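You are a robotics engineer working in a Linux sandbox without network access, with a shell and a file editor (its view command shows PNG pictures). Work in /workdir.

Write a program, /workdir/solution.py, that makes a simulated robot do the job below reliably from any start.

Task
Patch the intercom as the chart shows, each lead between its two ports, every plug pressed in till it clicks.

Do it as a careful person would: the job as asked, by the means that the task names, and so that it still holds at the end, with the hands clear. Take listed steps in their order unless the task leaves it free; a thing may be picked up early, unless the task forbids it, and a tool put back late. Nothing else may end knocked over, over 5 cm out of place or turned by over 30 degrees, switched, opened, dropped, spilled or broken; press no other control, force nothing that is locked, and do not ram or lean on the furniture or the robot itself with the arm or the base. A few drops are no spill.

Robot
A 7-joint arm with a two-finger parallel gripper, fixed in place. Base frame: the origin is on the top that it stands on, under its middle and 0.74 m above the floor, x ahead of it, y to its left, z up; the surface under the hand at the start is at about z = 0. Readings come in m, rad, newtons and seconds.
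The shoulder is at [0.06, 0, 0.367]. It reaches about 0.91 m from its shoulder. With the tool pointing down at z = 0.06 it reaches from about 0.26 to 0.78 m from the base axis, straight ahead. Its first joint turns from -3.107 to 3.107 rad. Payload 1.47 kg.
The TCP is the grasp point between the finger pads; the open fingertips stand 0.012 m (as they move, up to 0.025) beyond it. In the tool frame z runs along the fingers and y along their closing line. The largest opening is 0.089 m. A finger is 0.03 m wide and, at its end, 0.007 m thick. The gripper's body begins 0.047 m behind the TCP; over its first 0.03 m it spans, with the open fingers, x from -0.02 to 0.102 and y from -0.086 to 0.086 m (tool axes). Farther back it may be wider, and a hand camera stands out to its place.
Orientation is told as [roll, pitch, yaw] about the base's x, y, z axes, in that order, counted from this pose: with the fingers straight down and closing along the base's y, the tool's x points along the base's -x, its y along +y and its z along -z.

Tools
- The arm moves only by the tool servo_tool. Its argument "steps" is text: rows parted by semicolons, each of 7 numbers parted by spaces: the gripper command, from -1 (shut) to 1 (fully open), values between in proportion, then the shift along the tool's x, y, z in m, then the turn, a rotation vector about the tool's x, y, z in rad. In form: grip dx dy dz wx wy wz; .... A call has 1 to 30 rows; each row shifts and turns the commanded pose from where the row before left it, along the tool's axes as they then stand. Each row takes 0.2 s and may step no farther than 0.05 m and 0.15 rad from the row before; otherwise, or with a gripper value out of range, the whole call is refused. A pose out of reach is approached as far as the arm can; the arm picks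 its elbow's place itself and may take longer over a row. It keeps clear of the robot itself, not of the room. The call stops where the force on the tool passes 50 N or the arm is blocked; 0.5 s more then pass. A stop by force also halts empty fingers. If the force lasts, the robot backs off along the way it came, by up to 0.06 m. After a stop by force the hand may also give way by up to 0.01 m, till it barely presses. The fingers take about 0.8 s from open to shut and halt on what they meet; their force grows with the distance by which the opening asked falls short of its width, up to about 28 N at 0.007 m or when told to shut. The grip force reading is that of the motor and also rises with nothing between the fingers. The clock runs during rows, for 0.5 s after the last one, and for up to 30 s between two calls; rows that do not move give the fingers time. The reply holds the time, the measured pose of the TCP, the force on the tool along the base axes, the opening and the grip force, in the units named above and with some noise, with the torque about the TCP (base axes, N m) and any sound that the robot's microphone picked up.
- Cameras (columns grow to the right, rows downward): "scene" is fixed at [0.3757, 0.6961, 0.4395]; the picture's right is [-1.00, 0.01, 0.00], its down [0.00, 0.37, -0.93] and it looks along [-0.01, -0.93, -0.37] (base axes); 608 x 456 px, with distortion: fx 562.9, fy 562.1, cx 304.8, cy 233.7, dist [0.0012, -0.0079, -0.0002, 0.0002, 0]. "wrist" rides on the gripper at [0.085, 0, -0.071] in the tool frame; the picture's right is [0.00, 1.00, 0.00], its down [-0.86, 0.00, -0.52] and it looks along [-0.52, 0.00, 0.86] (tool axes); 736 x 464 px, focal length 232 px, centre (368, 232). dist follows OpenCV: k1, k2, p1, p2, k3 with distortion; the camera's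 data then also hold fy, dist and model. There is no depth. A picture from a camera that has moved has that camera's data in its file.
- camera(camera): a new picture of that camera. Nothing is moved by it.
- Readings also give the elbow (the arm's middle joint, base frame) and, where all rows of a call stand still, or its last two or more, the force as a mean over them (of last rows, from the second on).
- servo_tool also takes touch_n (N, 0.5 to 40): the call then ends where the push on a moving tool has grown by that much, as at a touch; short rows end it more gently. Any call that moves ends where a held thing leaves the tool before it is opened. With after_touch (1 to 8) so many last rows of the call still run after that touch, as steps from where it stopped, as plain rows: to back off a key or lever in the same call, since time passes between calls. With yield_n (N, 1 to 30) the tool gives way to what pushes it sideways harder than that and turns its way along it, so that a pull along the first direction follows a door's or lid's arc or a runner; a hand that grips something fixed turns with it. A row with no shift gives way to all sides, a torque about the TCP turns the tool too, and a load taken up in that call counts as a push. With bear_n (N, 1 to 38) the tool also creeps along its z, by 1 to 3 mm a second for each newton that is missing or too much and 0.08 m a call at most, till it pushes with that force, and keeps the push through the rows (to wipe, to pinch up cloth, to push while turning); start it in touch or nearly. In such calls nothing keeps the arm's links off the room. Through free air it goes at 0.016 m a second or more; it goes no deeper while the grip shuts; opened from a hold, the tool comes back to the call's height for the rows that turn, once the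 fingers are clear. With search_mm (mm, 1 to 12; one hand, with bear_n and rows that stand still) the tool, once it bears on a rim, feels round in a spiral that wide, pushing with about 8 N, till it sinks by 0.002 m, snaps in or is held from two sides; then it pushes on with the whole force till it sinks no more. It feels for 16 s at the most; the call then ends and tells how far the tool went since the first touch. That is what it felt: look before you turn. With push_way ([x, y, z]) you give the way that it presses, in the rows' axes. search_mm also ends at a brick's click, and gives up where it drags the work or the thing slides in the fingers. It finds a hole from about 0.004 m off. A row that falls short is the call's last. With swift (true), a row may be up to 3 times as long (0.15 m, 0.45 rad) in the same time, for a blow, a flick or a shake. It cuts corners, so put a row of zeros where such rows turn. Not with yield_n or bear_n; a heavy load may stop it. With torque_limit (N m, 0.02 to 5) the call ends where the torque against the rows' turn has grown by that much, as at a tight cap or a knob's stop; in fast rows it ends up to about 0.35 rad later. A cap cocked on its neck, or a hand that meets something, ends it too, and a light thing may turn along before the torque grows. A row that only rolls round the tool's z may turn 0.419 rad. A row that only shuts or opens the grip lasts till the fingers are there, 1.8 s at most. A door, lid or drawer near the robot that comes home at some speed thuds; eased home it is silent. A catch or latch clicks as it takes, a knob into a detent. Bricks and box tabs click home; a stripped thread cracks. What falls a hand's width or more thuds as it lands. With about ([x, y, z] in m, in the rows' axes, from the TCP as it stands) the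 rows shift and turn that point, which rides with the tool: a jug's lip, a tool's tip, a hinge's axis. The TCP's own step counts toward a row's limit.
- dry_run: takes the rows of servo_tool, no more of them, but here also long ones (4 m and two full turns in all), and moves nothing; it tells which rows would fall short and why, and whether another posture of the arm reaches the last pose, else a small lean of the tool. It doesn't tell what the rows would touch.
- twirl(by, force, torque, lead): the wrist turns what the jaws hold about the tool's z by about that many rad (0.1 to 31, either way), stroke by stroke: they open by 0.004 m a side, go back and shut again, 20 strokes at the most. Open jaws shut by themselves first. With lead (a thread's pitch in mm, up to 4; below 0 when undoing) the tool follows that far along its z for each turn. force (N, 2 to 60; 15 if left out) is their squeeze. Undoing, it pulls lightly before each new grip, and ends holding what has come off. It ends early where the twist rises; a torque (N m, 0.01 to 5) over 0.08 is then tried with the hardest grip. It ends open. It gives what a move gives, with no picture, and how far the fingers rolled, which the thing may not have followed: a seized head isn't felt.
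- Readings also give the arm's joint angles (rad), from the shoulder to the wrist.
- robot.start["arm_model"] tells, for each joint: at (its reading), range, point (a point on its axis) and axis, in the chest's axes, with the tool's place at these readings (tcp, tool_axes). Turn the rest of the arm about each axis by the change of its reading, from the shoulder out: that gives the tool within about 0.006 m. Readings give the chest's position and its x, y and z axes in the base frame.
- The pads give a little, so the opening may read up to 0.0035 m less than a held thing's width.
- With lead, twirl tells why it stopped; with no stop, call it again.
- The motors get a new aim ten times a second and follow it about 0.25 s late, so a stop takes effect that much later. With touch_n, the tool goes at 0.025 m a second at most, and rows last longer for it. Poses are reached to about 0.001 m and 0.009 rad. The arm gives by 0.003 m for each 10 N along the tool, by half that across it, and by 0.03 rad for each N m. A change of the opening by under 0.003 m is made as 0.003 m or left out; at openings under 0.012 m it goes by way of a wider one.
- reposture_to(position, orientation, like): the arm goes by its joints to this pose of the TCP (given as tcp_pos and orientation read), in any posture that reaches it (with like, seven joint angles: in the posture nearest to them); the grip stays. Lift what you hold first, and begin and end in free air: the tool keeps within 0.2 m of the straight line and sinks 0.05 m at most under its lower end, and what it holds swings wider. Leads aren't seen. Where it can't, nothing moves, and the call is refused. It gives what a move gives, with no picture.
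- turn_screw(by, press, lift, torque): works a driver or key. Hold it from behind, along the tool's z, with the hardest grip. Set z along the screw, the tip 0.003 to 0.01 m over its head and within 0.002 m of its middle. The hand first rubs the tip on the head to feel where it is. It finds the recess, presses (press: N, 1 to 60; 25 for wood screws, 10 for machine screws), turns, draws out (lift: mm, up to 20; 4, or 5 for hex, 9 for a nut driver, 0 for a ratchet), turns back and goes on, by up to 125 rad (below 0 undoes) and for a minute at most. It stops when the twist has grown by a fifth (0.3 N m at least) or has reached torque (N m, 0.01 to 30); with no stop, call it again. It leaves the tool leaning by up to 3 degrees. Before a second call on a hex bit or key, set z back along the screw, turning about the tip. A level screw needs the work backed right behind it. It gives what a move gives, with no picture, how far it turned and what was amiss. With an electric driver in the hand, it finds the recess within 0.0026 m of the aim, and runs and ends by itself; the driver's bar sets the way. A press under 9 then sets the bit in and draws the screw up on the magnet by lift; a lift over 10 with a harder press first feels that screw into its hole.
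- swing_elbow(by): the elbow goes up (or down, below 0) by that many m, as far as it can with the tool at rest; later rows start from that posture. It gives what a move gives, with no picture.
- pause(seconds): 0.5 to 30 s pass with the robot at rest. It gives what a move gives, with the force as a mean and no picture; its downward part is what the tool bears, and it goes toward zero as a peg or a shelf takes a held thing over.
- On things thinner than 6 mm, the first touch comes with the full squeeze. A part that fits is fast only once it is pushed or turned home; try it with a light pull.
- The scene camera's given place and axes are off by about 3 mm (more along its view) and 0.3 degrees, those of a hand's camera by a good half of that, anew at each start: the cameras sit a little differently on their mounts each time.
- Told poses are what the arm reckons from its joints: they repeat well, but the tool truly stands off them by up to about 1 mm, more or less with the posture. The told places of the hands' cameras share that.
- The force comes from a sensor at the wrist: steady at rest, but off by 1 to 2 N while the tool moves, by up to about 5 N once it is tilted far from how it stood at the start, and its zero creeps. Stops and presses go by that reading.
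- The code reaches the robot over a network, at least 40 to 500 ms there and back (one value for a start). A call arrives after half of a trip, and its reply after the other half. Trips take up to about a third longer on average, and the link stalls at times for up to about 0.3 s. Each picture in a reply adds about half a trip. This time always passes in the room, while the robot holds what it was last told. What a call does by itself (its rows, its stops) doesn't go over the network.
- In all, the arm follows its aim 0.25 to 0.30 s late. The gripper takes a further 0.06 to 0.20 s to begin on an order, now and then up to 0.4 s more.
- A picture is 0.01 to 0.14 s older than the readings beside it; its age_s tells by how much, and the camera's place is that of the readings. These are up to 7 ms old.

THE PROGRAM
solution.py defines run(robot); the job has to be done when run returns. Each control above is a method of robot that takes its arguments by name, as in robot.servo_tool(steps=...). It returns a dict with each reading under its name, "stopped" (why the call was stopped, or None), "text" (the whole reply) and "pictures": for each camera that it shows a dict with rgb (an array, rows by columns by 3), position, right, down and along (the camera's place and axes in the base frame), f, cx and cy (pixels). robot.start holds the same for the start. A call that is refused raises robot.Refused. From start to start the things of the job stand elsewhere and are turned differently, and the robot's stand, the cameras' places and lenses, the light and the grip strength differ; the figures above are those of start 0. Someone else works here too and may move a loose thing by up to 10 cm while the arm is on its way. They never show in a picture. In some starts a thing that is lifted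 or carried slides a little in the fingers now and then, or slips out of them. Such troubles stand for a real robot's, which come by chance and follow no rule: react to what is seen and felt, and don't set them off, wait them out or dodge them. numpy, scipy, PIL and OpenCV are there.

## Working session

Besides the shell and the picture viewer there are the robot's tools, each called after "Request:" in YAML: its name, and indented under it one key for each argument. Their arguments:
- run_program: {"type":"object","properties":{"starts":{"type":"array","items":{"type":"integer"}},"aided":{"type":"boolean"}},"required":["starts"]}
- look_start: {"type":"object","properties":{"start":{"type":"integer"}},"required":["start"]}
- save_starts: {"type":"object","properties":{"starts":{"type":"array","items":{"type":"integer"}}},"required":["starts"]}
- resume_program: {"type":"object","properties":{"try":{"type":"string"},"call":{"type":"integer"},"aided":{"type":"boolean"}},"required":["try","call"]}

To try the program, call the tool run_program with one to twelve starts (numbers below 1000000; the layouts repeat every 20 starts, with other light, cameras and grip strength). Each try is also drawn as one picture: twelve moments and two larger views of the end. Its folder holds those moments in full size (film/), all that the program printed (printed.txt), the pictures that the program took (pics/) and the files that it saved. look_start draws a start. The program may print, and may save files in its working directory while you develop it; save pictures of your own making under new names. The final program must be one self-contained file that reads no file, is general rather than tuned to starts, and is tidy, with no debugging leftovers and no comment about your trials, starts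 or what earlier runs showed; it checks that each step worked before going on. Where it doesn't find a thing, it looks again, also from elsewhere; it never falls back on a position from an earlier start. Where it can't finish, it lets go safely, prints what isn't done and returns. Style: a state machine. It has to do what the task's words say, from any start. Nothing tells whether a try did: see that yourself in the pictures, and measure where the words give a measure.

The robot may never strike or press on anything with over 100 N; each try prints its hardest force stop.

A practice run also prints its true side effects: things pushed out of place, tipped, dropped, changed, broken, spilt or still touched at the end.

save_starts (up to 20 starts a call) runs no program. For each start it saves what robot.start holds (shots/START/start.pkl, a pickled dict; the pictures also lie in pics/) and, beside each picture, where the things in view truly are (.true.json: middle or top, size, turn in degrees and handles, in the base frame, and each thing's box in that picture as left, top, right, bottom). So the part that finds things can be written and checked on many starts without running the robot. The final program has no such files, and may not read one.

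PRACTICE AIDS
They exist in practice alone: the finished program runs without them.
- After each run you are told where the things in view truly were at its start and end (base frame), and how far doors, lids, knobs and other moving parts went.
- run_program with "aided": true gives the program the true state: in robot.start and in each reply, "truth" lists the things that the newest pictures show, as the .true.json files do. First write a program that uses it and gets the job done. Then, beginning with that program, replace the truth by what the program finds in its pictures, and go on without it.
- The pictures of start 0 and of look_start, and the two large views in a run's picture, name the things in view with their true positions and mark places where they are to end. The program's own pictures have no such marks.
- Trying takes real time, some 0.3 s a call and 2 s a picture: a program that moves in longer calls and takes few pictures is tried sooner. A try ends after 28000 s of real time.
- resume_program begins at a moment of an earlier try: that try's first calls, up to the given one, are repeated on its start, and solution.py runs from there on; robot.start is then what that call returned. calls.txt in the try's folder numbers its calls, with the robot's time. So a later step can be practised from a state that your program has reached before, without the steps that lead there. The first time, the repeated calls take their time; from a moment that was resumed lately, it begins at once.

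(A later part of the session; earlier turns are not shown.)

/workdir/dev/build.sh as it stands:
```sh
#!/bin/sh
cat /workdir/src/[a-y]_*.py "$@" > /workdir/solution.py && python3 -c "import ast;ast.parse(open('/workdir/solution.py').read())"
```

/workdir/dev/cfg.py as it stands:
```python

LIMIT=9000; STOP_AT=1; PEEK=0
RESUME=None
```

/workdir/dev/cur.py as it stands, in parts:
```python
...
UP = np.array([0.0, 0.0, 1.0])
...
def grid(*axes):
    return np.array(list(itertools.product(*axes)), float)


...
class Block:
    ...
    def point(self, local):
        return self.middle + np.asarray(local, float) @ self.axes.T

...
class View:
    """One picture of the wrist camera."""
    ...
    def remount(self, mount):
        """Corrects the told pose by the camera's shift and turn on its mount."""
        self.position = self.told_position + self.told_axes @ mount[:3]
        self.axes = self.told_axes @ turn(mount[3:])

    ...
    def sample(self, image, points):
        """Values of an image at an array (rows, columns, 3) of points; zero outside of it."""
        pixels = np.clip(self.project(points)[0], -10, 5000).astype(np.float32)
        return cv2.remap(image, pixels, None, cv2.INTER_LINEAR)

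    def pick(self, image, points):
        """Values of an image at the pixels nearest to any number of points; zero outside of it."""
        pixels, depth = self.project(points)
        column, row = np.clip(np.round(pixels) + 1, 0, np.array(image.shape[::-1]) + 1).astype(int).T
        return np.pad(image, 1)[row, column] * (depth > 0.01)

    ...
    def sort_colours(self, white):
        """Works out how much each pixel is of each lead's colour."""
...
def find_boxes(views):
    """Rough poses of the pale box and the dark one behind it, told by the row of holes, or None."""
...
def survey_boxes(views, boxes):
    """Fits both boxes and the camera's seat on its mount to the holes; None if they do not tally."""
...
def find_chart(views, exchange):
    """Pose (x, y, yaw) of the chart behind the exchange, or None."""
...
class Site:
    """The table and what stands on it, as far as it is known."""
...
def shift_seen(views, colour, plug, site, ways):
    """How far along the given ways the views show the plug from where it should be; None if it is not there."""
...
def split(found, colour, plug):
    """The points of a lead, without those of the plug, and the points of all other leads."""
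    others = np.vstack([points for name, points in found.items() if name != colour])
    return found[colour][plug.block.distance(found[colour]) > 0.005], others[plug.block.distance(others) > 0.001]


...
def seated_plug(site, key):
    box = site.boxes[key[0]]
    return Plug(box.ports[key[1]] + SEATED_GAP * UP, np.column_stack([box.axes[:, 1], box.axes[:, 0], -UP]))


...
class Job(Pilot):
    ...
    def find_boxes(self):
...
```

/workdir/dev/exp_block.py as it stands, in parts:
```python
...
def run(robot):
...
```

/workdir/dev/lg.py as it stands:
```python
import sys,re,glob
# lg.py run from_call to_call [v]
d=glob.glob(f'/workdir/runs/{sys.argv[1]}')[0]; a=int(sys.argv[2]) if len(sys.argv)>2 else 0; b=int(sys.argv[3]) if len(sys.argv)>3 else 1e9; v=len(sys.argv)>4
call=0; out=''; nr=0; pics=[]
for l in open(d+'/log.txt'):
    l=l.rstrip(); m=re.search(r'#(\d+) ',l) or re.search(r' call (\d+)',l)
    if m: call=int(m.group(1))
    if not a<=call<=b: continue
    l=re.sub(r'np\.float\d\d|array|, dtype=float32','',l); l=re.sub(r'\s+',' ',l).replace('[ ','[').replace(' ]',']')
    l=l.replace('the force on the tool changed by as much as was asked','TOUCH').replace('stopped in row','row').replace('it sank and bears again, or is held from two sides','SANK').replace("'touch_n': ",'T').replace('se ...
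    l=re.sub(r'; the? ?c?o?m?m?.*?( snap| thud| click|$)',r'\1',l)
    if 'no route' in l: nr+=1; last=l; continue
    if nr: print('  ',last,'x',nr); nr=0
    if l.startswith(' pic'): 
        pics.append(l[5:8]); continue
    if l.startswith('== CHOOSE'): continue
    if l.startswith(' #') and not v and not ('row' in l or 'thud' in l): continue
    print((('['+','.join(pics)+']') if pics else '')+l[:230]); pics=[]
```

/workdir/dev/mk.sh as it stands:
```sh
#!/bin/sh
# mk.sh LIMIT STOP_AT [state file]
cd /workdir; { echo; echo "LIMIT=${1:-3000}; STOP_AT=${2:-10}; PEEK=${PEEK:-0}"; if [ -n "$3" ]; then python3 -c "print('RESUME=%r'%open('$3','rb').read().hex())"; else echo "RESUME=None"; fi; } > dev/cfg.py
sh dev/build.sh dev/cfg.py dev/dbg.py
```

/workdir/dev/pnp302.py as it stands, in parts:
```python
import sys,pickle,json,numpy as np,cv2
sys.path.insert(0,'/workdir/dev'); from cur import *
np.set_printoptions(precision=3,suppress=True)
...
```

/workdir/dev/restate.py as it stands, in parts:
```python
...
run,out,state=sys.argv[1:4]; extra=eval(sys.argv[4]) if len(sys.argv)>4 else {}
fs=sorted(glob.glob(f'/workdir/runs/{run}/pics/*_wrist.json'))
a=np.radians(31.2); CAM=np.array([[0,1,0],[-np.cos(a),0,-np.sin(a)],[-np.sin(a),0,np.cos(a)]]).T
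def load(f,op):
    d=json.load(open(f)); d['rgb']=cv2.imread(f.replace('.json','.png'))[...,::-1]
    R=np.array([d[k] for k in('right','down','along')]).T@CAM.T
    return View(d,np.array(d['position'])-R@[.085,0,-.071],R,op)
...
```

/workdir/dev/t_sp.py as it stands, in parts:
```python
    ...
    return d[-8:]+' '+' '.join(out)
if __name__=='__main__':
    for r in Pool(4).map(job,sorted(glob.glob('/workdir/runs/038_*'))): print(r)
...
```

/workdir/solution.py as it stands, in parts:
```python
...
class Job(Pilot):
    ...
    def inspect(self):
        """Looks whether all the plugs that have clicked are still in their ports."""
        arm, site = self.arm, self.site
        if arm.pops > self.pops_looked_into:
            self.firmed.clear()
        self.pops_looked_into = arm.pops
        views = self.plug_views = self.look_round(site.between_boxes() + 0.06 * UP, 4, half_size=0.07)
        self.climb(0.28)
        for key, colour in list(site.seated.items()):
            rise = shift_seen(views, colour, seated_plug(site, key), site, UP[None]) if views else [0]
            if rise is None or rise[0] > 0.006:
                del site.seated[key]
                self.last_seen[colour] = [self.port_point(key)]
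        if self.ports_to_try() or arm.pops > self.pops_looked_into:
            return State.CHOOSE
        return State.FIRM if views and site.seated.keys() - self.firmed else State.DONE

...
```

```bash
cd /workdir && python - <<'E'
import pickle,sys
sys.path.insert(0,'dev')
d=pickle.load(open('dev/s300.st','rb'))
d['wiring']={(0,4):'blue'}; d['site']=(d['site'][0],d['site'][1],{(0,4):'blue'})
pickle.dump(d,open('dev/s300a.st','wb'))
E
PEEK=1 sh dev/mk.sh 3000 10 dev/s300a.st; grep -n "def practicable" -B1 -A22 src/g_plans.py; grep -n "def in_the_way" -A16 src/g_plans.py; grep -n "^class Grasp" -A22 src/g_plans.py; sed -n 1,40p src/f_plugs.py
```

```text
41-
42:def practicable(site, options):
43-    """The cheapest of the (cost, grasp) options that are feasible."""
44-    options, found = sorted(options, key=lambda option: option[0]), []
45-    for first in range(0, len(options), 100):
46-        if len(found) < 25:
47-            chunk = options[first:first + 100]
48-            found += itertools.compress(chunk, feasible(site, [grasp for _, grasp in chunk]))
49-    return found
50-
51-
52-def in_the_way(grasp, own, others):
53-    """The cost of the points of leads that would be under a finger or caught between the two."""
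54-    count = 0
55-    for points, free, weight in ((own, 0.007, 1), (others, 0, 2)):
56-        x, y, z = ((points - grasp.pose[0]) @ grasp.pose[1]).T
57-        count += weight * np.sum((np.abs(x) < FINGER_HALF_WIDTH + 0.002) & (z < FINGER_REACH + 0.002) & (z > -0.04)
58-                                 & (np.abs(y) < grasp.opening / 2 + 0.008) & (np.abs(y) >= free))
59-    return min(0.1 * count, 1.5) + 0.004 * count
60-
61-
62-def split(found, colour, plug):
63-    """The points of a lead, without those of the plug, and the points of all other leads."""
64-    others = np.vstack([points for name, points in found.items() if name != colour])
52:def in_the_way(grasp, own, others):
53-    """The cost of the points of leads that would be under a finger or caught between the two."""
54-    count = 0
55-    for points, free, weight in ((own, 0.007, 1), (others, 0, 2)):
56-        x, y, z = ((points - grasp.pose[0]) @ grasp.pose[1]).T
57-        count += weight * np.sum((np.abs(x) < FINGER_HALF_WIDTH + 0.002) & (z < FINGER_REACH + 0.002) & (z > -0.04)
58-                                 & (np.abs(y) < grasp.opening / 2 + 0.008) & (np.abs(y) >= free))
59-    return min(0.1 * count, 1.5) + 0.004 * count
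60-
61-
62-def split(found, colour, plug):
63-    """The points of a lead, without those of the plug, and the points of all other leads."""
64-    others = np.vstack([points for name, points in found.items() if name != colour])
65-    return found[colour][plug.block.distance(found[colour]) > 0.005], others[plug.block.distance(others) > 0.001]
66-
67-
68-def plug_grasps(site, key, plug, own, others):
12:class Grasp:
13-    """A way to take hold: the tool's pose and the opening on the way there.
14-
15-    On a plug, `grip` is the grip to expect. On its cable, the plug is `trailing` far off, along the way `toward`,
16-    and the fingertips may have to go `deeper`, till they touch a lid."""
17-
18-    def __init__(self, position, axes, opening, grip=None):
19-        self.pose, self.opening, self.grip = (position, axes), opening, grip
20-        self.plug = self.spot = self.toward = None
21-        self.trailing = self.deeper = 0.0
22-        self.near = position - 0.035 * axes[:, 2], axes
23-        self.hover = self.near[0] + 0.03 * UP, axes
24-
25-
26-def feasible(site, grasps):
27-    """Whether the hand can come down to each grasp and rise from it again."""
28-    positions, tools = stacked(grasp.pose for grasp in grasps)
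29-    good = np.ones(len(grasps), bool)
30-    for opening in {grasp.opening for grasp in grasps}:
31-        for back, up in ((0, 0), (0.015, 0), (0.035, 0), (0.035, 0.03), (0.035, 0.08), (0, 0.04), (0, 0.09)):
32-            rows = np.flatnonzero(good & [grasp.opening == opening for grasp in grasps])
33-            if len(rows):
34-                good[rows] = site.clearance(positions[rows] - back * tools[rows, :, 2] + up * UP, tools[rows], hand_cloud(opening)) >= 0
# ------------------------------------------------------------------------------------ plugs and cables

NOSE_LENGTH = 0.014
BODY_MIDDLE = -0.0125
BODY_HALF = np.array([0.008, 0.007, 0.0125])
CABLE_RADIUS = 0.0022
PIVOT_BEHIND, PIVOT_ABOVE = 0.019, 0.003


class Plug:
    """A plug's pose: the origin is where its nose leaves the body, z along the nose, x across the wide side."""

    def __init__(self, origin, axes):
        self.origin, self.axes, self.nose = origin, axes, axes[:, 2]
        self.middle, self.tip = origin + BODY_MIDDLE * self.nose, origin + NOSE_LENGTH * self.nose
        self.block = Block(origin - 0.0105 * self.nose, axes, [0.008, 0.007, 0.0245])

    def carried(self, position, axes):
        """The plug that is at this pose in a tool frame."""
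        return Plug(position + axes @ self.origin, axes @ self.axes)


class Grip:
    """How a plug sits in the fingers: the point (x, z) of the tool about which it turns, its slant off the fingers
    toward the camera, whether they span its wide side, and to which side (1 or -1) it slanted when it was taken."""

    def __init__(self, pivot, slant, wide, side):
        self.pivot, self.slant, self.wide, self.side = np.asarray(pivot, float), slant, wide, side

    def plug(self):
        """The plug in the tool frame."""
        front, across, nose = turn([0, self.slant, 0]).T
        origin = np.array([self.pivot[0], 0, self.pivot[1]]) + PIVOT_BEHIND * nose - self.side * PIVOT_ABOVE * front
        return Plug(origin, np.column_stack([across, -front, nose] if self.wide else [front, across, nose]))

    def at(self, slant):
        return Grip(self.pivot, slant, self.wide, self.side)

    def lip(self, side):
        """The edge of the nose's tip toward the camera (1) or away from it (-1), in the tool frame."""
```

Request:
resume_program:
  try: "040_start300"
  call: 100
  aided: true

```text
start 300: the program ran to its end; ended at 394 s after 119 calls; force stops 0; side effects: none; picture: runs/049_start300/film.png
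truly, at the start (base frame, m): red patch lead middle [0.39, 0.085, 0.003]; red plug middle [0.29, 0.147, 0.007], turned -111.0 degrees; red plug middle [0.275, 0.107, 0.007], turned -111.0 degrees; blue patch lead middle [0.176, -0.455, 0.004]; blue plug middle [0.113, -0.355, 0.007], turned -136.0 degrees; blue plug middle [0.082, -0.387, 0.007], turned -140.0 degrees; yellow patch lead middle [0.501, -0.109, 0.003]; yellow plug middle [0.466, -0.034, 0.007], turned -144.0 degrees; yellow plug middle [0.432, -0.059, 0.007], turned -144.0 degrees; green patch lead middle [0.067, -0.379, 0.003]; green plug middle [0.001, -0.283, 0.007], turned -135.0 degrees; green plug middle [-0.029, -0.312, 0.007], turned -135.0 degrees; orange patch lead middle [0.583, -0.032, 0.003]; orange plug middle [0.556, 0.077, 0.007], turned -165.0 degrees; orange plug middle [0.515, 0.066, 0.007], turned -165.0 degrees; patch chart middle [0.5, -0.3, 0.133], turned -135.0 degrees
truly, at the end (base frame, m): red patch lead middle [0.39, 0.085, 0.003]; red plug middle [0.275, 0.107, 0.007], turned -111.0 degrees; blue patch lead middle [0.147, -0.294, 0.057]; blue plug middle [0.141, -0.213, 0.042], turned 45.0 degrees; blue plug middle [0.027, -0.343, 0.009], turned -87.0 degrees; yellow patch lead middle [0.501, -0.109, 0.003]; yellow plug middle [0.466, -0.034, 0.007], turned -144.0 degrees; yellow plug middle [0.432, -0.059, 0.007], turned -144.0 degrees; green patch lead middle [0.066, -0.379, 0.003]; green plug middle [0.001, -0.283, 0.007], turned -135.0 degrees; green plug middle [-0.032, -0.313, 0.007], turned -138.0 degrees; orange patch lead middle [0.583, -0.032, 0.003]; orange plug middle [0.556, 0.077, 0.007], turned -165.0 degrees; orange plug middle [0.515, 0.066, 0.007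], turned -165.0 degrees; patch chart middle [0.5, -0.3, 0.133], turned -135.0 degrees
I B0:fgm B0:+IFFI | seated 1 t 394 real 162 Counter({'pop': 1, 'snap': 1})
```

```bash
cd /workdir && python dev/lg.py "049_start300" 0 200 v | cut -c1-200
```

```text
== INSPECT None None call 0 t 178 real 0
 #1 repost t179 n1 [0.264 -0.238 0.198] F [0.2 0.7 -0.5] w 0.0304 J 0.0 0.1 2.4
[000] #3 repost t182 n1 [0.359 -0.374 0.203] F [0.3 -1. -0.1] w 0.0304 J -0.1 -0.2 2.7
[001] #5 repost t184 n1 [0.287 -0.151 0.198] F [0.7 0.5 -0.4] w 0.0304 J 0.0 0.1 2.7
[002] #7 repost t186 n1 [0.444 -0.094 0.203] F [1.1 -0.3 1.1] w 0.0304 J 0.1 -0.5 2.1
[003] #9 t187 n1 [0.443 -0.094 0.206] F [1. -0.5 0.6] w 0.0304 J 0.1 -0.5 2.1
 #10 t191 n15 {T3.0} [0.443 -0.094 0.28] F [0.9 -0.2 0.3] w 0.0304 J 0.1 -0.4 2.0
 shift [8.8]
== FIND_PLUG blue (0, 4) call 10 t 191 real 7
 #11 repost t192 n1 [0.332 -0.179 0.197] F [0.5 -0.1 0.2] w 0.0304 J -0.0 -0.1 1.3
[004] #13 repost t195 n1 [0.128 -0.246 0.168] F [0.4 0.1 -0.6] w 0.0304 J -0.0 0.1 0.4
[005] #15 repost t197 n1 [0.204 -0.163 0.146] F [0.2 -0.5 -0.4] w 0.0304 J -0.0 -0.1 1.6
 #16 repost t199 n1 [0.227 -0.074 0.128] F [0. -1.1 0.4] w 0.0304 J 0.0 -0.2 2.8
[006] plug [0.138 -0.215 0.049] nose [0.17 0.13 -0.98] x.up 0.21 err [0.7 1.9 -0.1] 15deg
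 grasps 86 [(0.62, 0.08, [10.0, 17.0], 0.03, False), (0.66, -0.08, [-10.0, 17.0], 0.03, False)]
== GRASP blue (0, 4) call 17 t 199 real 16
 #18 repost t204 n1 [0.2 -0.143 0.13] F [0. -0.1 -0.6] w 0.0304 J 0.0 0.1 1.8
 #19 repost t206 n1 [0.129 -0.22 0.138] F [0.2 0.9 -1.] w 0.0304 J -0.0 0.5 0.8
[007] shift [0.2 2.]
 #21 t210 n17 {T5} [0.138 -0.215 0.074] F [-0.1 0.7 -0.5] w 0.0304 J 0.0 1.0 0.5
 #22 t211 n1 [0.138 -0.215 0.074] F [-0.2 1.8 1.] w 0.0175 J -0.0 1.0 0.5
 #23 t212 n1 [0.138 -0.215 0.074] F [-0.3 1.8 -6.7] w 0.0172 J -0.0 1.0 0.5
 #24 t214 n3 {T16} [0.139 -0.216 0.08] F [0.3 1.9 6.1] w 0.014 J -0.0 0.9 0.5 row 3: TOUCH
== MOVE_LEAD blue (0, 4) call 24 t 214 real 24
 #25 t215 n27 {T5} [0.138 -0.215 0.08] F [0.5 0.5 -0.2] w 0.014 J -0.0 0.9 0.5 row 1: TOUCH
 #26 t216 n1 {T3} [0.139 -0.215 0.08] F [0.2 0.4 -0.8] w 0.014 J -0.0 0.9 0.5
 #27 t217 n1 [0.139 -0.215 0.08] F [0.1 0.8 -0.8] w 0.0218 J -0.0 0.9 0.5
 #28 t218 n1 [0.138 -0.215 0.083] F [-0.1 0.8 -1.] w 0.0218 J -0.0 0.9 0.5
 #29 t225 n30 {T3.0} [0.138 -0.216 0.23] F [0.3 0.7 -1.1] w 0.0218 J 0.0 0.4 1.0
 #30 t226 n1 {T3.0} [0.138 -0.216 0.235] F [0.2 0.8 -0.7] w 0.0218 J 0.0 0.3 1.0
 #31 t227 n1 [0.138 -0.216 0.235] F [0.3 0.8 -0.9] w 0.0885 J 0.0 0.3 1.0
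 #32 t228 n1 [0.138 -0.216 0.238] F [-0.2 0.9 -1.2] w 0.0885 J 0.0 0.3 1.0
== FIND_PLUG blue (0, 4) call 32 t 228 real 32
 #33 t229 n1 [0.138 -0.216 0.238] F [-0.2 0.8 -1.2] w 0.0296 J 0.0 0.3 1.0
 #34 repost t231 n1 [0.206 -0.353 0.228] F [0.2 -0.1 -0.1] w 0.0296 J 0.0 0.0 1.5
[008] #36 repost t234 n1 [0.266 -0.157 0.121] F [0.3 -1.4 0.9] w 0.0296 J 0.1 -0.6 2.8
[009] #38 repost t235 n1 [0.188 -0.219 0.139] F [0.4 -0.5 -0.4] w 0.0296 J 0.0 -0.2 2.4
 #39 repost t237 n1 [0.07 -0.274 0.168] F [0.4 0.3 -0.2] w 0.0296 J -0.0 0.2 1.9
[010] plug [0.125 -0.217 0.038] nose [0.57 0.82 0.02] x.up 0.25 err [0.2 0.3 0.2] 1deg
 grasps 26 [(0.6, -1.59, [-6.0, 21.0], 0.03, True), (0.66, 1.59, [6.0, 21.0], 0.03, True)]
== GRASP blue (0, 4) call 40 t 237 real 39
 #41 repost t241 n1 [0.126 -0.233 0.126] F [0.2 -0.3 0.1] w 0.0296 J 0.0 -0.2 1.1
[011] shift [-0.2 0.1]
 #43 t245 n17 {T5} [0.121 -0.23 0.061] F [0.1 -0.3 -0.2] w 0.0296 J -0.0 -0.5 1.3
 #44 t246 n1 [0.121 -0.23 0.061] F [0.2 -0.4 -0.1] w 0.0164 J -0.0 -0.5 1.3
 #45 t247 n1 [0.121 -0.229 0.064] F [0. -0.5 -0.7] w 0.0164 J -0.0 -0.5 1.3
 #46 t249 n3 {T5} [0.121 -0.229 0.079] F [-0.1 -0.4 -0.6] w 0.0164 J 0.0 -0.3 1.2
== STAND_UP blue (0, 4) call 46 t 249 real 45
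 #47 t258 n13 {T5} [0.163 -0.337 0.153] F [0.6 -1. 0.6] w 0.0164 J 0.5 -0.9 2.0
 #48 repost t259 n1 [0.163 -0.337 0.153] F [0.6 -0.7 0.4] w 0.0164 J 0.2 -1.0 2.1
 #49 t263 n2 {T5} [0.164 -0.337 0.103] F [0.2 -1.1 0.8] w 0.0164 J 0.2 -1.3 2.4
 #50 t264 n3 [0.164 -0.337 0.103] F [0. -0.9 0.8] w 0.0164 J 0.2 -1.3 2.4
 #51 t266 n7 {T4} [0.164 -0.337 0.073] F [0.6 -0.6 0.9] w 0.0164 J 0.1 -1.4 2.5
 #52 t268 n11 {T2.5} [0.172 -0.329 0.073] F [0.1 -1.5 0.6] w 0.0164 J 0.1 -1.4 2.5 row 8: TOUCH
 #53 t270 n3 [0.172 -0.329 0.073] F [0. -1.3 0.5] w 0.0164 J 0.1 -1.4 2.5
 #54 t270 n1 [0.172 -0.329 0.073] F [-3. -3.4 0.6] w 0.0164 J 0.1 -1.4 2.5
 #55 t272 n3 [0.172 -0.329 0.073] F [-1.8 -3.1 0.3] w 0.0164 J 0.1 -1.4 2.5
 wall [0.19 -0.31 0.045] grip [-4.6 21.4] -1.59 goal -0.1
 #56 t273 n2 {T15} [0.173 -0.329 0.073] F [-5.9 -6.9 1.1] w 0.0164 J 0.1 -1.4 2.5
 #57 t274 n2 {T15} [0.173 -0.328 0.075] F [-9.2 -8.9 3.8] w 0.016 J 0.1 -1.4 2.6
 #58 t276 n5 {T15} [0.177 -0.323 0.086] F [-7.1 -8.2 -1.5] w 0.016 J 0.2 -1.3 2.5
 #59 t277 n3 {T15} [0.179 -0.322 0.094] F [-6.3 -7.3 -1.9] w 0.016 J 0.2 -1.2 2.3
 #60 t278 n2 {T15} [0.181 -0.32 0.097] F [-6.3 -6.7 0.] w 0.016 J 0.2 -1.0 2.1
 #61 t279 n2 {T15} [0.183 -0.318 0.1] F [-5.6 -5.4 1.7] w 0.016 J 0.2 -0.8 1.9
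 #62 t280 n2 {T15} [0.185 -0.316 0.101] F [-5.5 -4.9 0.9] w 0.016 J 0.3 -0.5 1.6
 #63 t281 n1 {T15} [0.187 -0.315 0.102] F [-5.2 -5.1 1.5] w 0.016 J 0.3 -0.4 1.5
 turned -0.12
[012] held [-4.6 21.4] -0.12 seen [-4.6 21.4] -0.12 true pv [-2.1 0.2 23.9] sl -0.22 tiperr [0.9 -0.3 -2.2]
 #65 t283 n5 [0.181 -0.321 0.121] F [0. -0.1 -0.1] w 0.016 J 0.4 -0.2 1.3
== STAND_UP blue (0, 4) call 65 t 283 real 75
== BRING blue (0, 4) call 65 t 283 real 75
 #66 t291 n25 {T5} [0.147 -0.231 0.169] F [0.2 -0.1 -0.4] w 0.016 J 0.6 0.3 2.3
 #67 repost t292 n1 [0.148 -0.23 0.169] F [0.1 0. -0.6] w 0.016 J 0.0 -0.1 2.6
 #68 t294 n4 {T5} [0.142 -0.214 0.166] F [0. -0.1 -0.1] w 0.016 J 0.0 -0.0 2.8
 #69 t296 n2 {T5} [0.142 -0.214 0.116] F [0.5 0. -0.4] w 0.016 J 0.1 -0.1 2.8
== FEEL_LID blue (0, 4) call 69 t 296 real 88
 #70 t298 n2 [0.142 -0.214 0.116] F [0.4 -0.1 -0.6] w 0.016 J 0.1 -0.1 2.8
[013] #72 t300 n8 {T4} [0.13 -0.203 0.098] F [-0.1 -0.3 -0.2] w 0.016 J 0.1 -0.1 2.8
 #73 t302 n13 {T3} [0.13 -0.202 0.087] F [0.4 -0.4 0.7] w 0.016 J 0.1 -0.2 2.9 row 7: TOUCH
== SWEEP blue (0, 4) call 73 t 302 real 95
 #74 t303 n2 [0.131 -0.203 0.087] F [-0.1 -0.2 0.2] w 0.016 J 0.1 -0.2 2.9
 #75 t304 n4 {T4} [0.142 -0.214 0.087] F [0.1 -0.2 -0.5] w 0.016 J 0.1 -0.2 2.9
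== PRESS blue (0, 4) call 75 t 304 real 97
 #76 t306 n3 [0.142 -0.214 0.087] F [0. -0.1 -0.3] w 0.016 J 0.1 -0.2 2.9
 #77 t307 n9 {T7} [0.142 -0.214 0.083] F [0.4 0.3 0.2] w 0.016 J 0.1 -0.2 2.9 row 5: TOUCH
 #78 t319 n3 {'bear_n': 12, 'search_mm': 4} [0.142 -0.216 0.078] F [1.1 -0.1 0.4] w 0.016 J 0.1 -0.2 2.9 row 3: SANK
 #79 t321 n4 [0.144 -0.217 0.078] F [-1.1 0.9 6.5] w 0.016 J 0.1 -0.2 2.9
 #80 t322 n4 [0.145 -0.219 0.077] F [0.2 0.9 12.3] w 0.016 J 0.1 -0.2 2.9
 #81 t324 n4 [0.147 -0.22 0.077] F [-1.2 1.7 16.2] w 0.016 J 0.1 -0.2 2.9
 #82 t325 n4 [0.146 -0.219 0.073] F [-0.8 -1.6 8.4] w 0.016 J 0.1 -0.2 2.9 snap
== RELEASE blue (0, 4) call 82 t 325 real 121
 #83 t326 n2 [0.146 -0.219 0.073] F [-0.1 -1.3 -0.3] w 0.016 J 0.1 -0.2 2.9
 #84 t327 n1 [0.146 -0.219 0.073] F [0.1 -0.8 -0.4] w 0.0242 J 0.1 -0.2 2.9
 #85 t328 n1 [0.146 -0.219 0.076] F [0.4 -0.4 -1.1] w 0.0242 J 0.1 -0.2 2.9
 #86 t335 n30 {T3.0} [0.147 -0.218 0.225] F [-0.1 -0.6 -1.] w 0.0242 J 0.1 -0.1 2.8
 #87 t336 n2 {T3.0} [0.147 -0.219 0.234] F [0.2 -0.5 -0.5] w 0.0242 J 0.1 -0.0 2.8
== INSPECT blue (0, 4) call 87 t 336 real 129
 #88 t337 n1 [0.147 -0.219 0.234] F [0.2 -0.4 -0.6] w 0.03 J 0.1 -0.0 2.8
 #89 repost t338 n1 [0.286 -0.152 0.199] F [0.2 0.1 0.] w 0.03 J 0.0 0.1 2.7
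[014] #91 repost t341 n1 [0.314 -0.309 0.215] F [0. 0.1 -0.2] w 0.03 J -0.1 -0.1 2.6
[015] #93 repost t343 n1 [0.216 -0.257 0.217] F [0.3 0.7 -0.2] w 0.03 J 0.0 0.3 2.0
[016] #95 repost t346 n1 [0.468 -0.196 0.203] F [0.1 -0.6 0.7] w 0.03 J 0.0 -0.4 2.3
[017] #97 t347 n1 [0.468 -0.196 0.206] F [0.4 -0.6 0.5] w 0.03 J 0.0 -0.4 2.3
 #98 t350 n15 {T3.0} [0.468 -0.196 0.28] F [0.3 -0.8 0.5] w 0.03 J 0.0 -0.4 2.2
 shift [-0.2]
== FIRM blue (0, 4) call 98 t 350 real 137
 #99 repost t355 n1 [0.29 -0.261 0.254] F [0.2 -0.4 0.1] w 0.03 J -0.0 -0.2 -0.3
 #100 repost t358 n1 [0.142 -0.234 0.2] F [0.4 0.3 -0.1] w 0.03 J -0.1 -0.1 -2.8
 #101 t360 n1 [0.142 -0.234 0.2] F [0.4 0.3 -0.2] w 0.0 J -0.1 -0.1 -2.8
 #102 t364 n22 {T4} [0.142 -0.233 0.094] F [0.2 -0.1 0.6] w 0.0 J -0.1 -0.0 -2.8
 #103 t367 n9 {T4} [0.142 -0.234 0.081] F [0.2 -0.8 0.7] w 0.0 J -0.1 0.1 -2.9 row 9: TOUCH
 #104 t369 n8 {T22} [0.142 -0.234 0.081] F [0.7 0.8 2.9] w 0.0 J -0.1 0.1 -2.9 row 8: TOUCH
[018] FIRM (0, 4) True dz -0.3 [1. 1. 3.] yaw 2.36 lean 0.00 [(0, 3)]
 #106 t370 n1 [0.142 -0.233 0.083] F [0.2 0. -0.1] w 0.0 J -0.1 -0.0 -2.8
 #107 t376 n24 {T3.0} [0.142 -0.233 0.201] F [0.1 0. -0.2] w 0.0 J -0.1 -0.1 -2.7
== FIRM blue (0, 4) call 107 t 376 real 153
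== INSPECT blue (0, 4) call 107 t 376 real 153
 #108 t377 n1 [0.142 -0.233 0.201] F [0.1 0. -0.1] w 0.03 J -0.1 -0.1 -2.7
 #109 repost t379 n1 [0.217 -0.205 0.199] F [0.2 0.1 -0.2] w 0.03 J -0.0 -0.1 -2.4
[019] #111 repost t381 n1 [0.363 -0.272 0.215] F [0. -0.3 -0.4] w 0.03 J -0.1 0.1 -2.4
[020] #113 repost t384 n1 [0.336 -0.163 0.216] F [0.7 -0.2 0.7] w 0.03 J 0.0 -0.4 -1.7
[021] #115 repost t386 n1 [0.292 -0.276 0.211] F [0.1 -0.3 -0.4] w 0.03 J -0.0 0.0 -1.9
 #116 repost t388 n1 [0.215 -0.393 0.203] F [-0.1 1.2 -0.6] w 0.03 J -0.0 0.5 -2.2
[022] #118 t390 n1 [0.215 -0.393 0.206] F [0.1 1.1 -1.1] w 0.03 J -0.0 0.5 -2.2
 #119 t394 n15 {T3.0} [0.215 -0.392 0.28] F [0.1 0.7 -1.1] w 0.03 J -0.0 0.4 -2.1
 shift [-0.3]
```

```bash
cd /workdir && cat > dev/insp40.py <<'E'
import sys,json,glob,pickle,cv2,numpy as np,re
from multiprocessing import Pool
sys.path.insert(0,'/workdir/dev'); from cur import *
np.set_printoptions(precision=1,suppress=True,linewidth=200)
a=np.radians(31.2); CAM=np.array([[0,1,0],[-np.cos(a),0,-np.sin(a)],[-np.sin(a),0,np.cos(a)]]).T
def load(f,op):
    d=json.load(open(f)); d['rgb']=cv2.imread(f.replace('.json','.png'))[...,::-1]
    R=np.array([d[k] for k in('right','down','along')]).T@CAM.T
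    return View(d,np.array(d['position'])-R@[.085,0,-.071],R,op)
W={(0,0):'yellow',(0,1):'orange',(0,2):'red',(0,3):'green',(0,4):'blue',(1,0):'red',(1,1):'blue',(1,2):'yellow',(1,3):'green',(1,4):'orange'}
def prep(run):
    fs=sorted(glob.glob(f'{run}/pics/*_wrist.json'),key=lambda f:int(f.split('/')[-1].split('_')[0])); fs=[f for f in fs if not f.endswith('/000_wrist.json')]
    sv=[load(f,.089) for f in fs[:4]]; boxes=find_boxes(sv)
    lid = boxes[0].point(grid([0.012, 0.02], np.linspace(-0.12, 0.12, 20), [0.015]))
    white = np.median(np.vstack([view.sample(view.rgb, lid[None])[0][view.pick(view.clear, lid) > 0] for view in sv]), 0)
    mv=[load(f,.03) for f in fs[4:8]]; boxes,mount=survey_boxes(mv,boxes)
    for v in sv+mv: v.remount(mount); v.sort_colours(white)
    site=Site(None); site.boxes,site.chart=boxes,find_chart(sv+mv,boxes[1]); site.seated=dict(W)
    def views(part):
        vs=[load(f,.03) for f in part]
        for v in vs: v.remount(mount); v.sort_colours(white)
        return vs
    return site,fs,views
def one(run):
    try: site,fs,views=prep(run)
    except Exception as e: return f'{run} {e}'
    out=run[-12:]
    for part in (fs[-8:-4],fs[-4:]):
        vs=views(part); out+='\n  '+part[0].split('/')[-1][:4]
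        r1=[shift_seen(vs,c,seated_plug(site,k),site,UP[None]) for k,c in W.items()]
        r3=[shift_seen(vs,c,seated_plug(site,k),site,np.eye(3)) for k,c in W.items()]
        out+=' up '+str(np.array([np.nan if r is None else r[0]*1e3 for r in r1]))+' up3 '+str(np.array([np.nan if r is None else r[2]*1e3 for r in r3]))+' side '+str(np.array([np.nan if r is None else np.linalg.norm(r[:2])*1e3 for r in r3]))
    return out
if __name__=='__main__':
    with Pool(4) as p:
        for o in p.map(one,[r for r in sorted(glob.glob('/workdir/runs/040_*')) if '302' not in r]): print(o)
E
OMP_NUM_THREADS=1 python dev/insp40.py; grep -h "FIRM (" runs/038_*/log.txt | awk '{print $4}' | sort | uniq -c;  for f in runs/038_*/log.txt; do grep "FIRM (" $f | grep False | awk '{printf "%s%s:%s ",$2,$3,$6} END {print ""}'; done
```

```text
040_start300
  797_ up [-1.9 -0.9 -0.7 -0.9  3.7 -2.1 -1.7  0.   0.2  0.5] up3 [-3.5 -0.8  0.1 -0.5  6.3 -1.  -1.6  1.  -0.1 -0.6] side [1.6 0.6 1.1 0.3 3.4 1.4 0.3 1.7 0.9 2.5]
  995_ up [-1.3 -1.1 -1.5 -0.8  1.6 -3.6 -0.  -1.8 -0.1 -1.6] up3 [-1.4 -0.8 -0.5 -0.6  2.6 -2.8 -1.7 -0.   0.2 -0.7] side [0.2 0.3 1.  0.3 3.7 0.8 2.2 1.4 0.8 0.9]
040_start304
  873_ up [-1.5 -1.3 -0.8 -2.2 -1.8 -1.6 -1.1  0.  -0.2 -1.6] up3 [-2.4 -2.2 -0.4 -2.9 -0.6 -0.6 -0.6 -0.3 -0.6 -1.6] side [1.1 1.4 0.4 0.8 0.8 1.2 0.7 0.9 0.7 0.1]
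  972_ up [-1.7 -2.5 -0.6 -0.5 -1.  -2.4  0.  -0.2  0.7 -2.4] up3 [-1.  -2.6  0.   1.4 -0.2 -1.3  0.7  0.4  1.2 -1.9] side [0.9 1.1 0.7 2.  1.  0.8 1.1 1.1 0.6 0.6]
040_start305
  840_ up [-1.2 -1.1 -1.  -0.5 -1.3 -3.  -0.3 -3.  -3.1 -2.6] up3 [-0.8  0.  -1.1 -1.2 -0.7 -2.7 -0.3 -2.3 -2.7 -3.3] side [1.1 2.  0.5 0.6 0.6 0.2 0.8 1.1 0.9 1. ]
  959_ up [-1.7 -0.6 -2.9 -0.7 -1.1 -4.5 -1.  -1.8 -2.6 -1.9] up3 [-2.2  0.  -2.6 -0.8 -0.4 -3.6 -0.8 -0.4 -0.4  4.7] side [0.6 1.  0.7 0.4 0.7 0.7 1.4 1.4 2.1 4.5]
040_start307
  889_ up [-0.4 -0.5  0.1 -0.6 -0.4 -2.1  0.1  0.9 -0.8  0.7] up3 [-0.7 -0.   0.4 -0.6 -0.5 -1.1  0.4  0.9 -0.8  0.6] side [0.4 0.6 0.6 0.7 0.3 1.2 0.4 1.  0.1 0.6]
  1002 up [-1.3 -1.9 -1.2 -0.5 -1.4 -1.5  0.7 -0.7  0.4 -2.7] up3 [-1.  -1.5 -1.2 -1.  -0.5 -0.4  0.8 -0.4  0.6 -1. ] side [0.7 0.8 0.1 0.4 0.8 1.6 0.2 0.6 1.3 2.6]
040_start308
  747_ up [ 1.2 -0.9 -0.5  0.1 -0.5 -2.1 -3.  -2.2  0.3 -3.5] up3 [ 0.9 -0.7  0.   0.2 -0.1 -0.2 -1.8 -1.9  2.  -3.4] side [1.1 0.8 1.  0.5 0.6 1.7 1.1 0.6 1.7 0.1]
  944_ up [ 0.   0.  -0.9 -0.8 -0.7  2.  -1.7 -0.5  0.1  0.8] up3 [-0.5 -1.1 -1.1 -0.8 -0.7  2.   0.6 -0.2  0.6  0.7] side [0.3 1.4 0.6 0.5 1.1 0.1 1.3 0.4 0.6 0.3]
/workdir/runs/040_start309 cannot unpack non-iterable NoneType object
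040_start310
  956_ up [-0.6 -0.6 -0.7 -1.5 -1.6 -0.4 -1.9 -0.4  1.1  0. ] up3 [-1.8 -0.5 -0.1 -1.5 -1.   0.2 -1.1  0.2  1.  -0.3] side [1.  0.6 1.8 0.6 1.4 0.9 0.5 1.4 0.5 0.4]
  1065 up [-1.6 -1.9 -1.  -0.9 -1.2 -4.3 -0.  -0.9 -0.5 -1. ] up3 [-1.3 -2.1 -1.6 -1.  -2.  -4.1  0.4 -0.8 -0.1  0. ] side [0.3 0.3 0.8 0.3 1.  0.4 0.7 0.5 0.9 1.1]
040_start311
  1274 up [ 0.  -0.5 -0.6  1.8 -1.  -3.8 -3.  -2.1 -2.2 -2.8] up3 [-0.5 -0.1 -0.   1.9 -1.1  0.1 -1.5 -1.3 -1.5 -3. ] side [0.8 1.  1.6 0.2 0.4 1.8 1.3 1.  1.3 0.3]
  1435 up [-1.3 -2.  -0.7  0.9 -0.3 -2.5 -2.5 -0.6 -1.7 -2.1] up3 [-0.7 -1.  -0.3  0.9 -0.1 -1.9 -1.1 -0.3 -1.1 -1.2] side [0.7 1.3 1.2 1.5 0.3 1.  2.4 0.9 1.3 1.2]
040_start312
  1657 up [ 0.  -0.9 -0.2 -1.1 -1.3 -1.4 -0.3 -1.  -1.3  0.3] up3 [ 0.6 -0.8 -0.7 -1.4 -1.5 -0.5  0.5 -0.8 -1.1  4.7] side [1.2 0.2 0.8 0.7 2.1 0.9 1.1 0.7 0.9 2.3]
  1792 up [-0.8 -1.2 -0.9 -1.  -2.7 -2.  -0.9  0.2 -2.  -2. ] up3 [-1.  -1.  -0.7 -1.1 -2.9 -1.3 -0.2  0.3 -2.  -2.2] side [0.7 0.5 0.2 0.2 0.7 0.8 0.8 0.8 0.7 0.4]
040_start315
  924_ up [-0.7 -0.6  1.9  1.6 -0.4 -2.6 -1.5 -0.4  0.  -0.4] up3 [-0.4 -0.3  1.4  2.5 -0.4 -0.2 -1.3 -0.8 -0.   5.8] side [1.  1.4 0.9 1.5 0.5 2.4 0.2 0.7 0.6 3. ]
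  1055 up [-1.5 -1.  -0.4 -0.7 -2.2 -1.4 -1.5 -2.6 -1.5 -1.4] up3 [-0.9 -0.8 -0.5  0.1 -2.5 -0.5 -1.4 -2.4 -1.6 -0.6] side [0.6 0.7 0.4 1.  0.3 0.8 0.8 0.9 0.6 0.6]
040_start317
  857_ up [-0.4  0.8  0.2 -0.8 -0.9 -2.1  0.3 -2.1 -1.7 -2.4] up3 [ 0.7  1.1  0.6 -0.6 -0.4 -0.3  2.1 -1.9 -1.2 -2.5] side [1.9 0.7 1.7 0.4 1.4 1.8 2.  1.4 0.4 0.6]
  1000 up [-1.1  0.4 -0.6 -0.3 -0.7 -1.1 -1.5 -1.8 -0.5 -1.9] up3 [-1.6  1.4  0.2  0.1 -0.8 -1.  -0.9 -1.2 -0.4 -3.1] side [0.6 0.8 1.1 0.6 0.4 0.5 0.9 1.3 0.5 1.2]
     34 False
    128 True
(0,4):22.2 (1,4):11.5 


(1,1):26.4 
(0,0):27.8 (0,0):22.0 (0,0):19.4 (0,0):21.0 (0,0):-8.1 (0,0):19.4 (0,1):29.5 (0,1):29.4 (0,1):27.2 (0,1):26.5 (0,1):24.2 (0,1):24.9 
(0,2):-6.8 (1,3):2.9 (1,3):3.8 (1,3):34.2 
(0,2):1.5 (0,2):1.4 (0,2):29.5 
(0,3):32.4 
(1,2):3.4 
(0,3):-6.4 (0,4):24.8 (0,4):24.6 (0,4):24.4 (0,4):22.8 (0,4):23.3 (0,4):21.6 (0,4):22.0 (1,4):29.0 

(0,1):1.1 
```

```bash
cd /workdir && PEEK=1 sh dev/mk.sh 3000 10 dev/s300a.st && sed -i 's/if rise is None or rise\[0\] > 0.006:/if rise is None or rise[0] > 0.06:/' solution.py && awk '{print $1,$2,$4}' runs/040_start300/calls.txt | sed -n 739,783p | awk '{printf "%s:%s:%s ", $1,$2,substr($3,1,3)} END {print ""}'
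```

```text
739:1409.9:cam 740:1410.8:ser 741:1414.5:ser 742:1419.7:rep 743:1423.3:rep 744:1424.5:ser 745:1429.4:ser 746:1432.0:ser 747:1434.9:ser 748:1435.7:ser 749:1441.2:ser 750:1443.3:ser 751:1450.0:rep 752:1451.2:ser 753:1456.0:ser 754:1458.6:ser 755:1460.8:ser 756:1461.7:ser 757:1466.9:ser 758:1469.5:ser 759:1470.5:rep 760:1471.7:ser 761:1476.5:ser 762:1478.8:ser 763:1481.0:ser 764:1481.9:ser 765:1487.1:ser 766:1489.2:ser 767:1495.6:rep 768:1496.8:ser 769:1501.7:ser 770:1504.3:ser 771:1506.4:ser 772:1507.2:ser 773:1512.5:ser 774:1514.3:ser 775:1521.3:rep 776:1522.5:ser 777:1527.6:ser 778:1530.0:ser 779:1531.7:ser 780:1532.5:ser 781:1538.3:ser 782:1540.2:ser 783:1541.4:rep 
```

Request:
resume_program:
  try: "040_start300"
  call: 100
  aided: true

```text
start 300: the program ran to its end; ended at 356 s after 77 calls; force stops 0; side effects: none; picture: runs/050_start300/film.png
truly, at the start (base frame, m): red patch lead middle [0.39, 0.085, 0.003]; red plug middle [0.29, 0.147, 0.007], turned -111.0 degrees; red plug middle [0.275, 0.107, 0.007], turned -111.0 degrees; blue patch lead middle [0.176, -0.455, 0.004]; blue plug middle [0.113, -0.355, 0.007], turned -136.0 degrees; blue plug middle [0.082, -0.387, 0.007], turned -140.0 degrees; yellow patch lead middle [0.501, -0.109, 0.003]; yellow plug middle [0.466, -0.034, 0.007], turned -144.0 degrees; yellow plug middle [0.432, -0.059, 0.007], turned -144.0 degrees; green patch lead middle [0.067, -0.379, 0.003]; green plug middle [0.001, -0.283, 0.007], turned -135.0 degrees; green plug middle [-0.029, -0.312, 0.007], turned -135.0 degrees; orange patch lead middle [0.583, -0.032, 0.003]; orange plug middle [0.556, 0.077, 0.007], turned -165.0 degrees; orange plug middle [0.515, 0.066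, 0.007], turned -165.0 degrees; patch chart middle [0.5, -0.3, 0.133], turned -135.0 degrees
truly, at the end (base frame, m): red patch lead middle [0.39, 0.085, 0.003]; red plug middle [0.29, 0.147, 0.007], turned -111.0 degrees; red plug middle [0.275, 0.107, 0.007], turned -111.0 degrees; blue patch lead middle [0.136, -0.314, 0.042]; blue plug middle [0.14, -0.216, 0.046], turned 44.0 degrees; blue plug middle [0.012, -0.333, 0.007], turned -110.0 degrees; yellow patch lead middle [0.501, -0.109, 0.003]; yellow plug middle [0.466, -0.034, 0.007], turned -144.0 degrees; yellow plug middle [0.432, -0.059, 0.007], turned -144.0 degrees; green patch lead middle [0.066, -0.379, 0.003]; green plug middle [0.001, -0.283, 0.007], turned -135.0 degrees; green plug middle [-0.032, -0.313, 0.007], turned -137.0 degrees; orange patch lead middle [0.583, -0.032, 0.003]; orange plug middle [0.556, 0.077, 0.007], turned -165.0 degrees; orange plug middle [0.515, 0.066, 0.007], turned -165.0 degrees; patch chart middle [0.5, -0.3, 0.133], turned -135.0 degrees
IFFFFFFFI | seated 1 t 356 real 155 Counter({'badfirm': 6})
```

```bash
cd /workdir && python dev/lg.py "050_start300" 10 200 v | grep -v "repost\| n1 \|T3.0" | cut -c1-200
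```

```text
 shift [8.6]
== FIRM None None call 10 t 191 real 11
 #14 t205 n22 {T4} [0.142 -0.234 0.094] F [0.2 0. 0.1] w 0.0 J -0.1 -0.0 -2.8
 #15 t207 n9 {T4} [0.142 -0.234 0.086] F [0.6 -0.4 0.2] w 0.0 J -0.1 0.0 -2.8 row 6: TOUCH
 #16 t210 n14 {T22} [0.143 -0.238 0.084] F [0.1 0.7 3.1] w 0.0 J -0.1 -0.0 -2.8 row 12: TOUCH
[004] FIRM (0, 4) False dz 3.0 [0. 1. 3.] yaw 2.36 lean 0.00 [(4, 12)]
== FIRM None None call 19 t 216 real 37
 #23 t231 n22 {T4} [0.165 -0.213 0.093] F [0.1 -0.6 -0.1] w 0.0 J 0.1 -0.4 2.4
 #24 t233 n9 {T4} [0.165 -0.214 0.084] F [0.1 0. 1.4] w 0.0 J 0.1 -0.5 2.5 row 7: TOUCH
 #25 t236 n13 {T22} [0.169 -0.217 0.082] F [0.2 0.5 4.1] w 0.0 J 0.1 -0.6 2.6 row 11: TOUCH
[005] FIRM (0, 4) False dz 3.2 [0. 0. 4.] yaw -2.36 lean 0.15 [(4, 11)]
== FIRM None None call 28 t 242 real 53
 #32 t257 n21 {T4} [0.129 -0.202 0.097] F [-0.2 0.1 -0.4] w 0.0 J -0.1 0.1 -2.9
 #33 t259 n9 {T4} [0.13 -0.202 0.087] F [0.1 -0.2 -0.3] w 0.0 J -0.1 0.1 -3.0 row 7: TOUCH
 #34 t261 n13 {T22} [0.13 -0.203 0.087] F [0. 0.7 1.5] w 0.0 J -0.1 0.1 -2.9 row 10: TOUCH
[006] FIRM (0, 4) False dz 3.8 [0. 1. 2.] yaw 2.36 lean 0.15 [(4, 11)]
== FIRM None None call 37 t 268 real 72
 #41 t282 n21 {T4} [0.135 -0.202 0.099] F [0.4 -0.5 0.2] w 0.0 J 0.1 -0.6 2.6
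 #42 t284 n9 {T4} [0.135 -0.202 0.089] F [0.4 -0.6 0.9] w 0.0 J 0.1 -0.7 2.7 row 8: TOUCH
 #43 t288 n13 {T22} [0.135 -0.2 0.077] F [-0.9 1.5 6.] w 0.0 J 0.1 -0.8 2.8
[007] FIRM (0, 4) False dz -6.9 [-1. 2. 6.] yaw -2.36 lean 0.30 [(4, 12)]
== FIRM None None call 46 t 294 real 93
 #50 t309 n22 {T4} [0.142 -0.234 0.102] F [0.5 0.3 0.8] w 0.0 J -0.1 -0.1 -2.8 row 22: TOUCH
[008] FIRM (0, 4) False dz 21.1 [0. 0. 1.] yaw 2.36 lean 0.00 [(4, 12)]
== FIRM None None call 53 t 315 real 112
 #57 t330 n22 {T4} [0.164 -0.214 0.093] F [0.3 -0.4 0.2] w 0.0 J 0.1 -0.4 2.5
 #58 t332 n9 {T4} [0.165 -0.213 0.084] F [0.3 -0.2 0.7] w 0.0 J 0.1 -0.5 2.5 row 7: TOUCH
 #59 t335 n14 {T22} [0.167 -0.217 0.083] F [0.4 1.4 3.3] w 0.0 J 0.1 -0.6 2.6 row 11: TOUCH
[009] FIRM (0, 4) False dz 3.7 [0. 1. 3.] yaw -2.36 lean 0.15 [(4, 13)]
== FIRM None None call 62 t 341 real 139
== INSPECT None None call 62 t 341 real 139
 shift [2.9]
```

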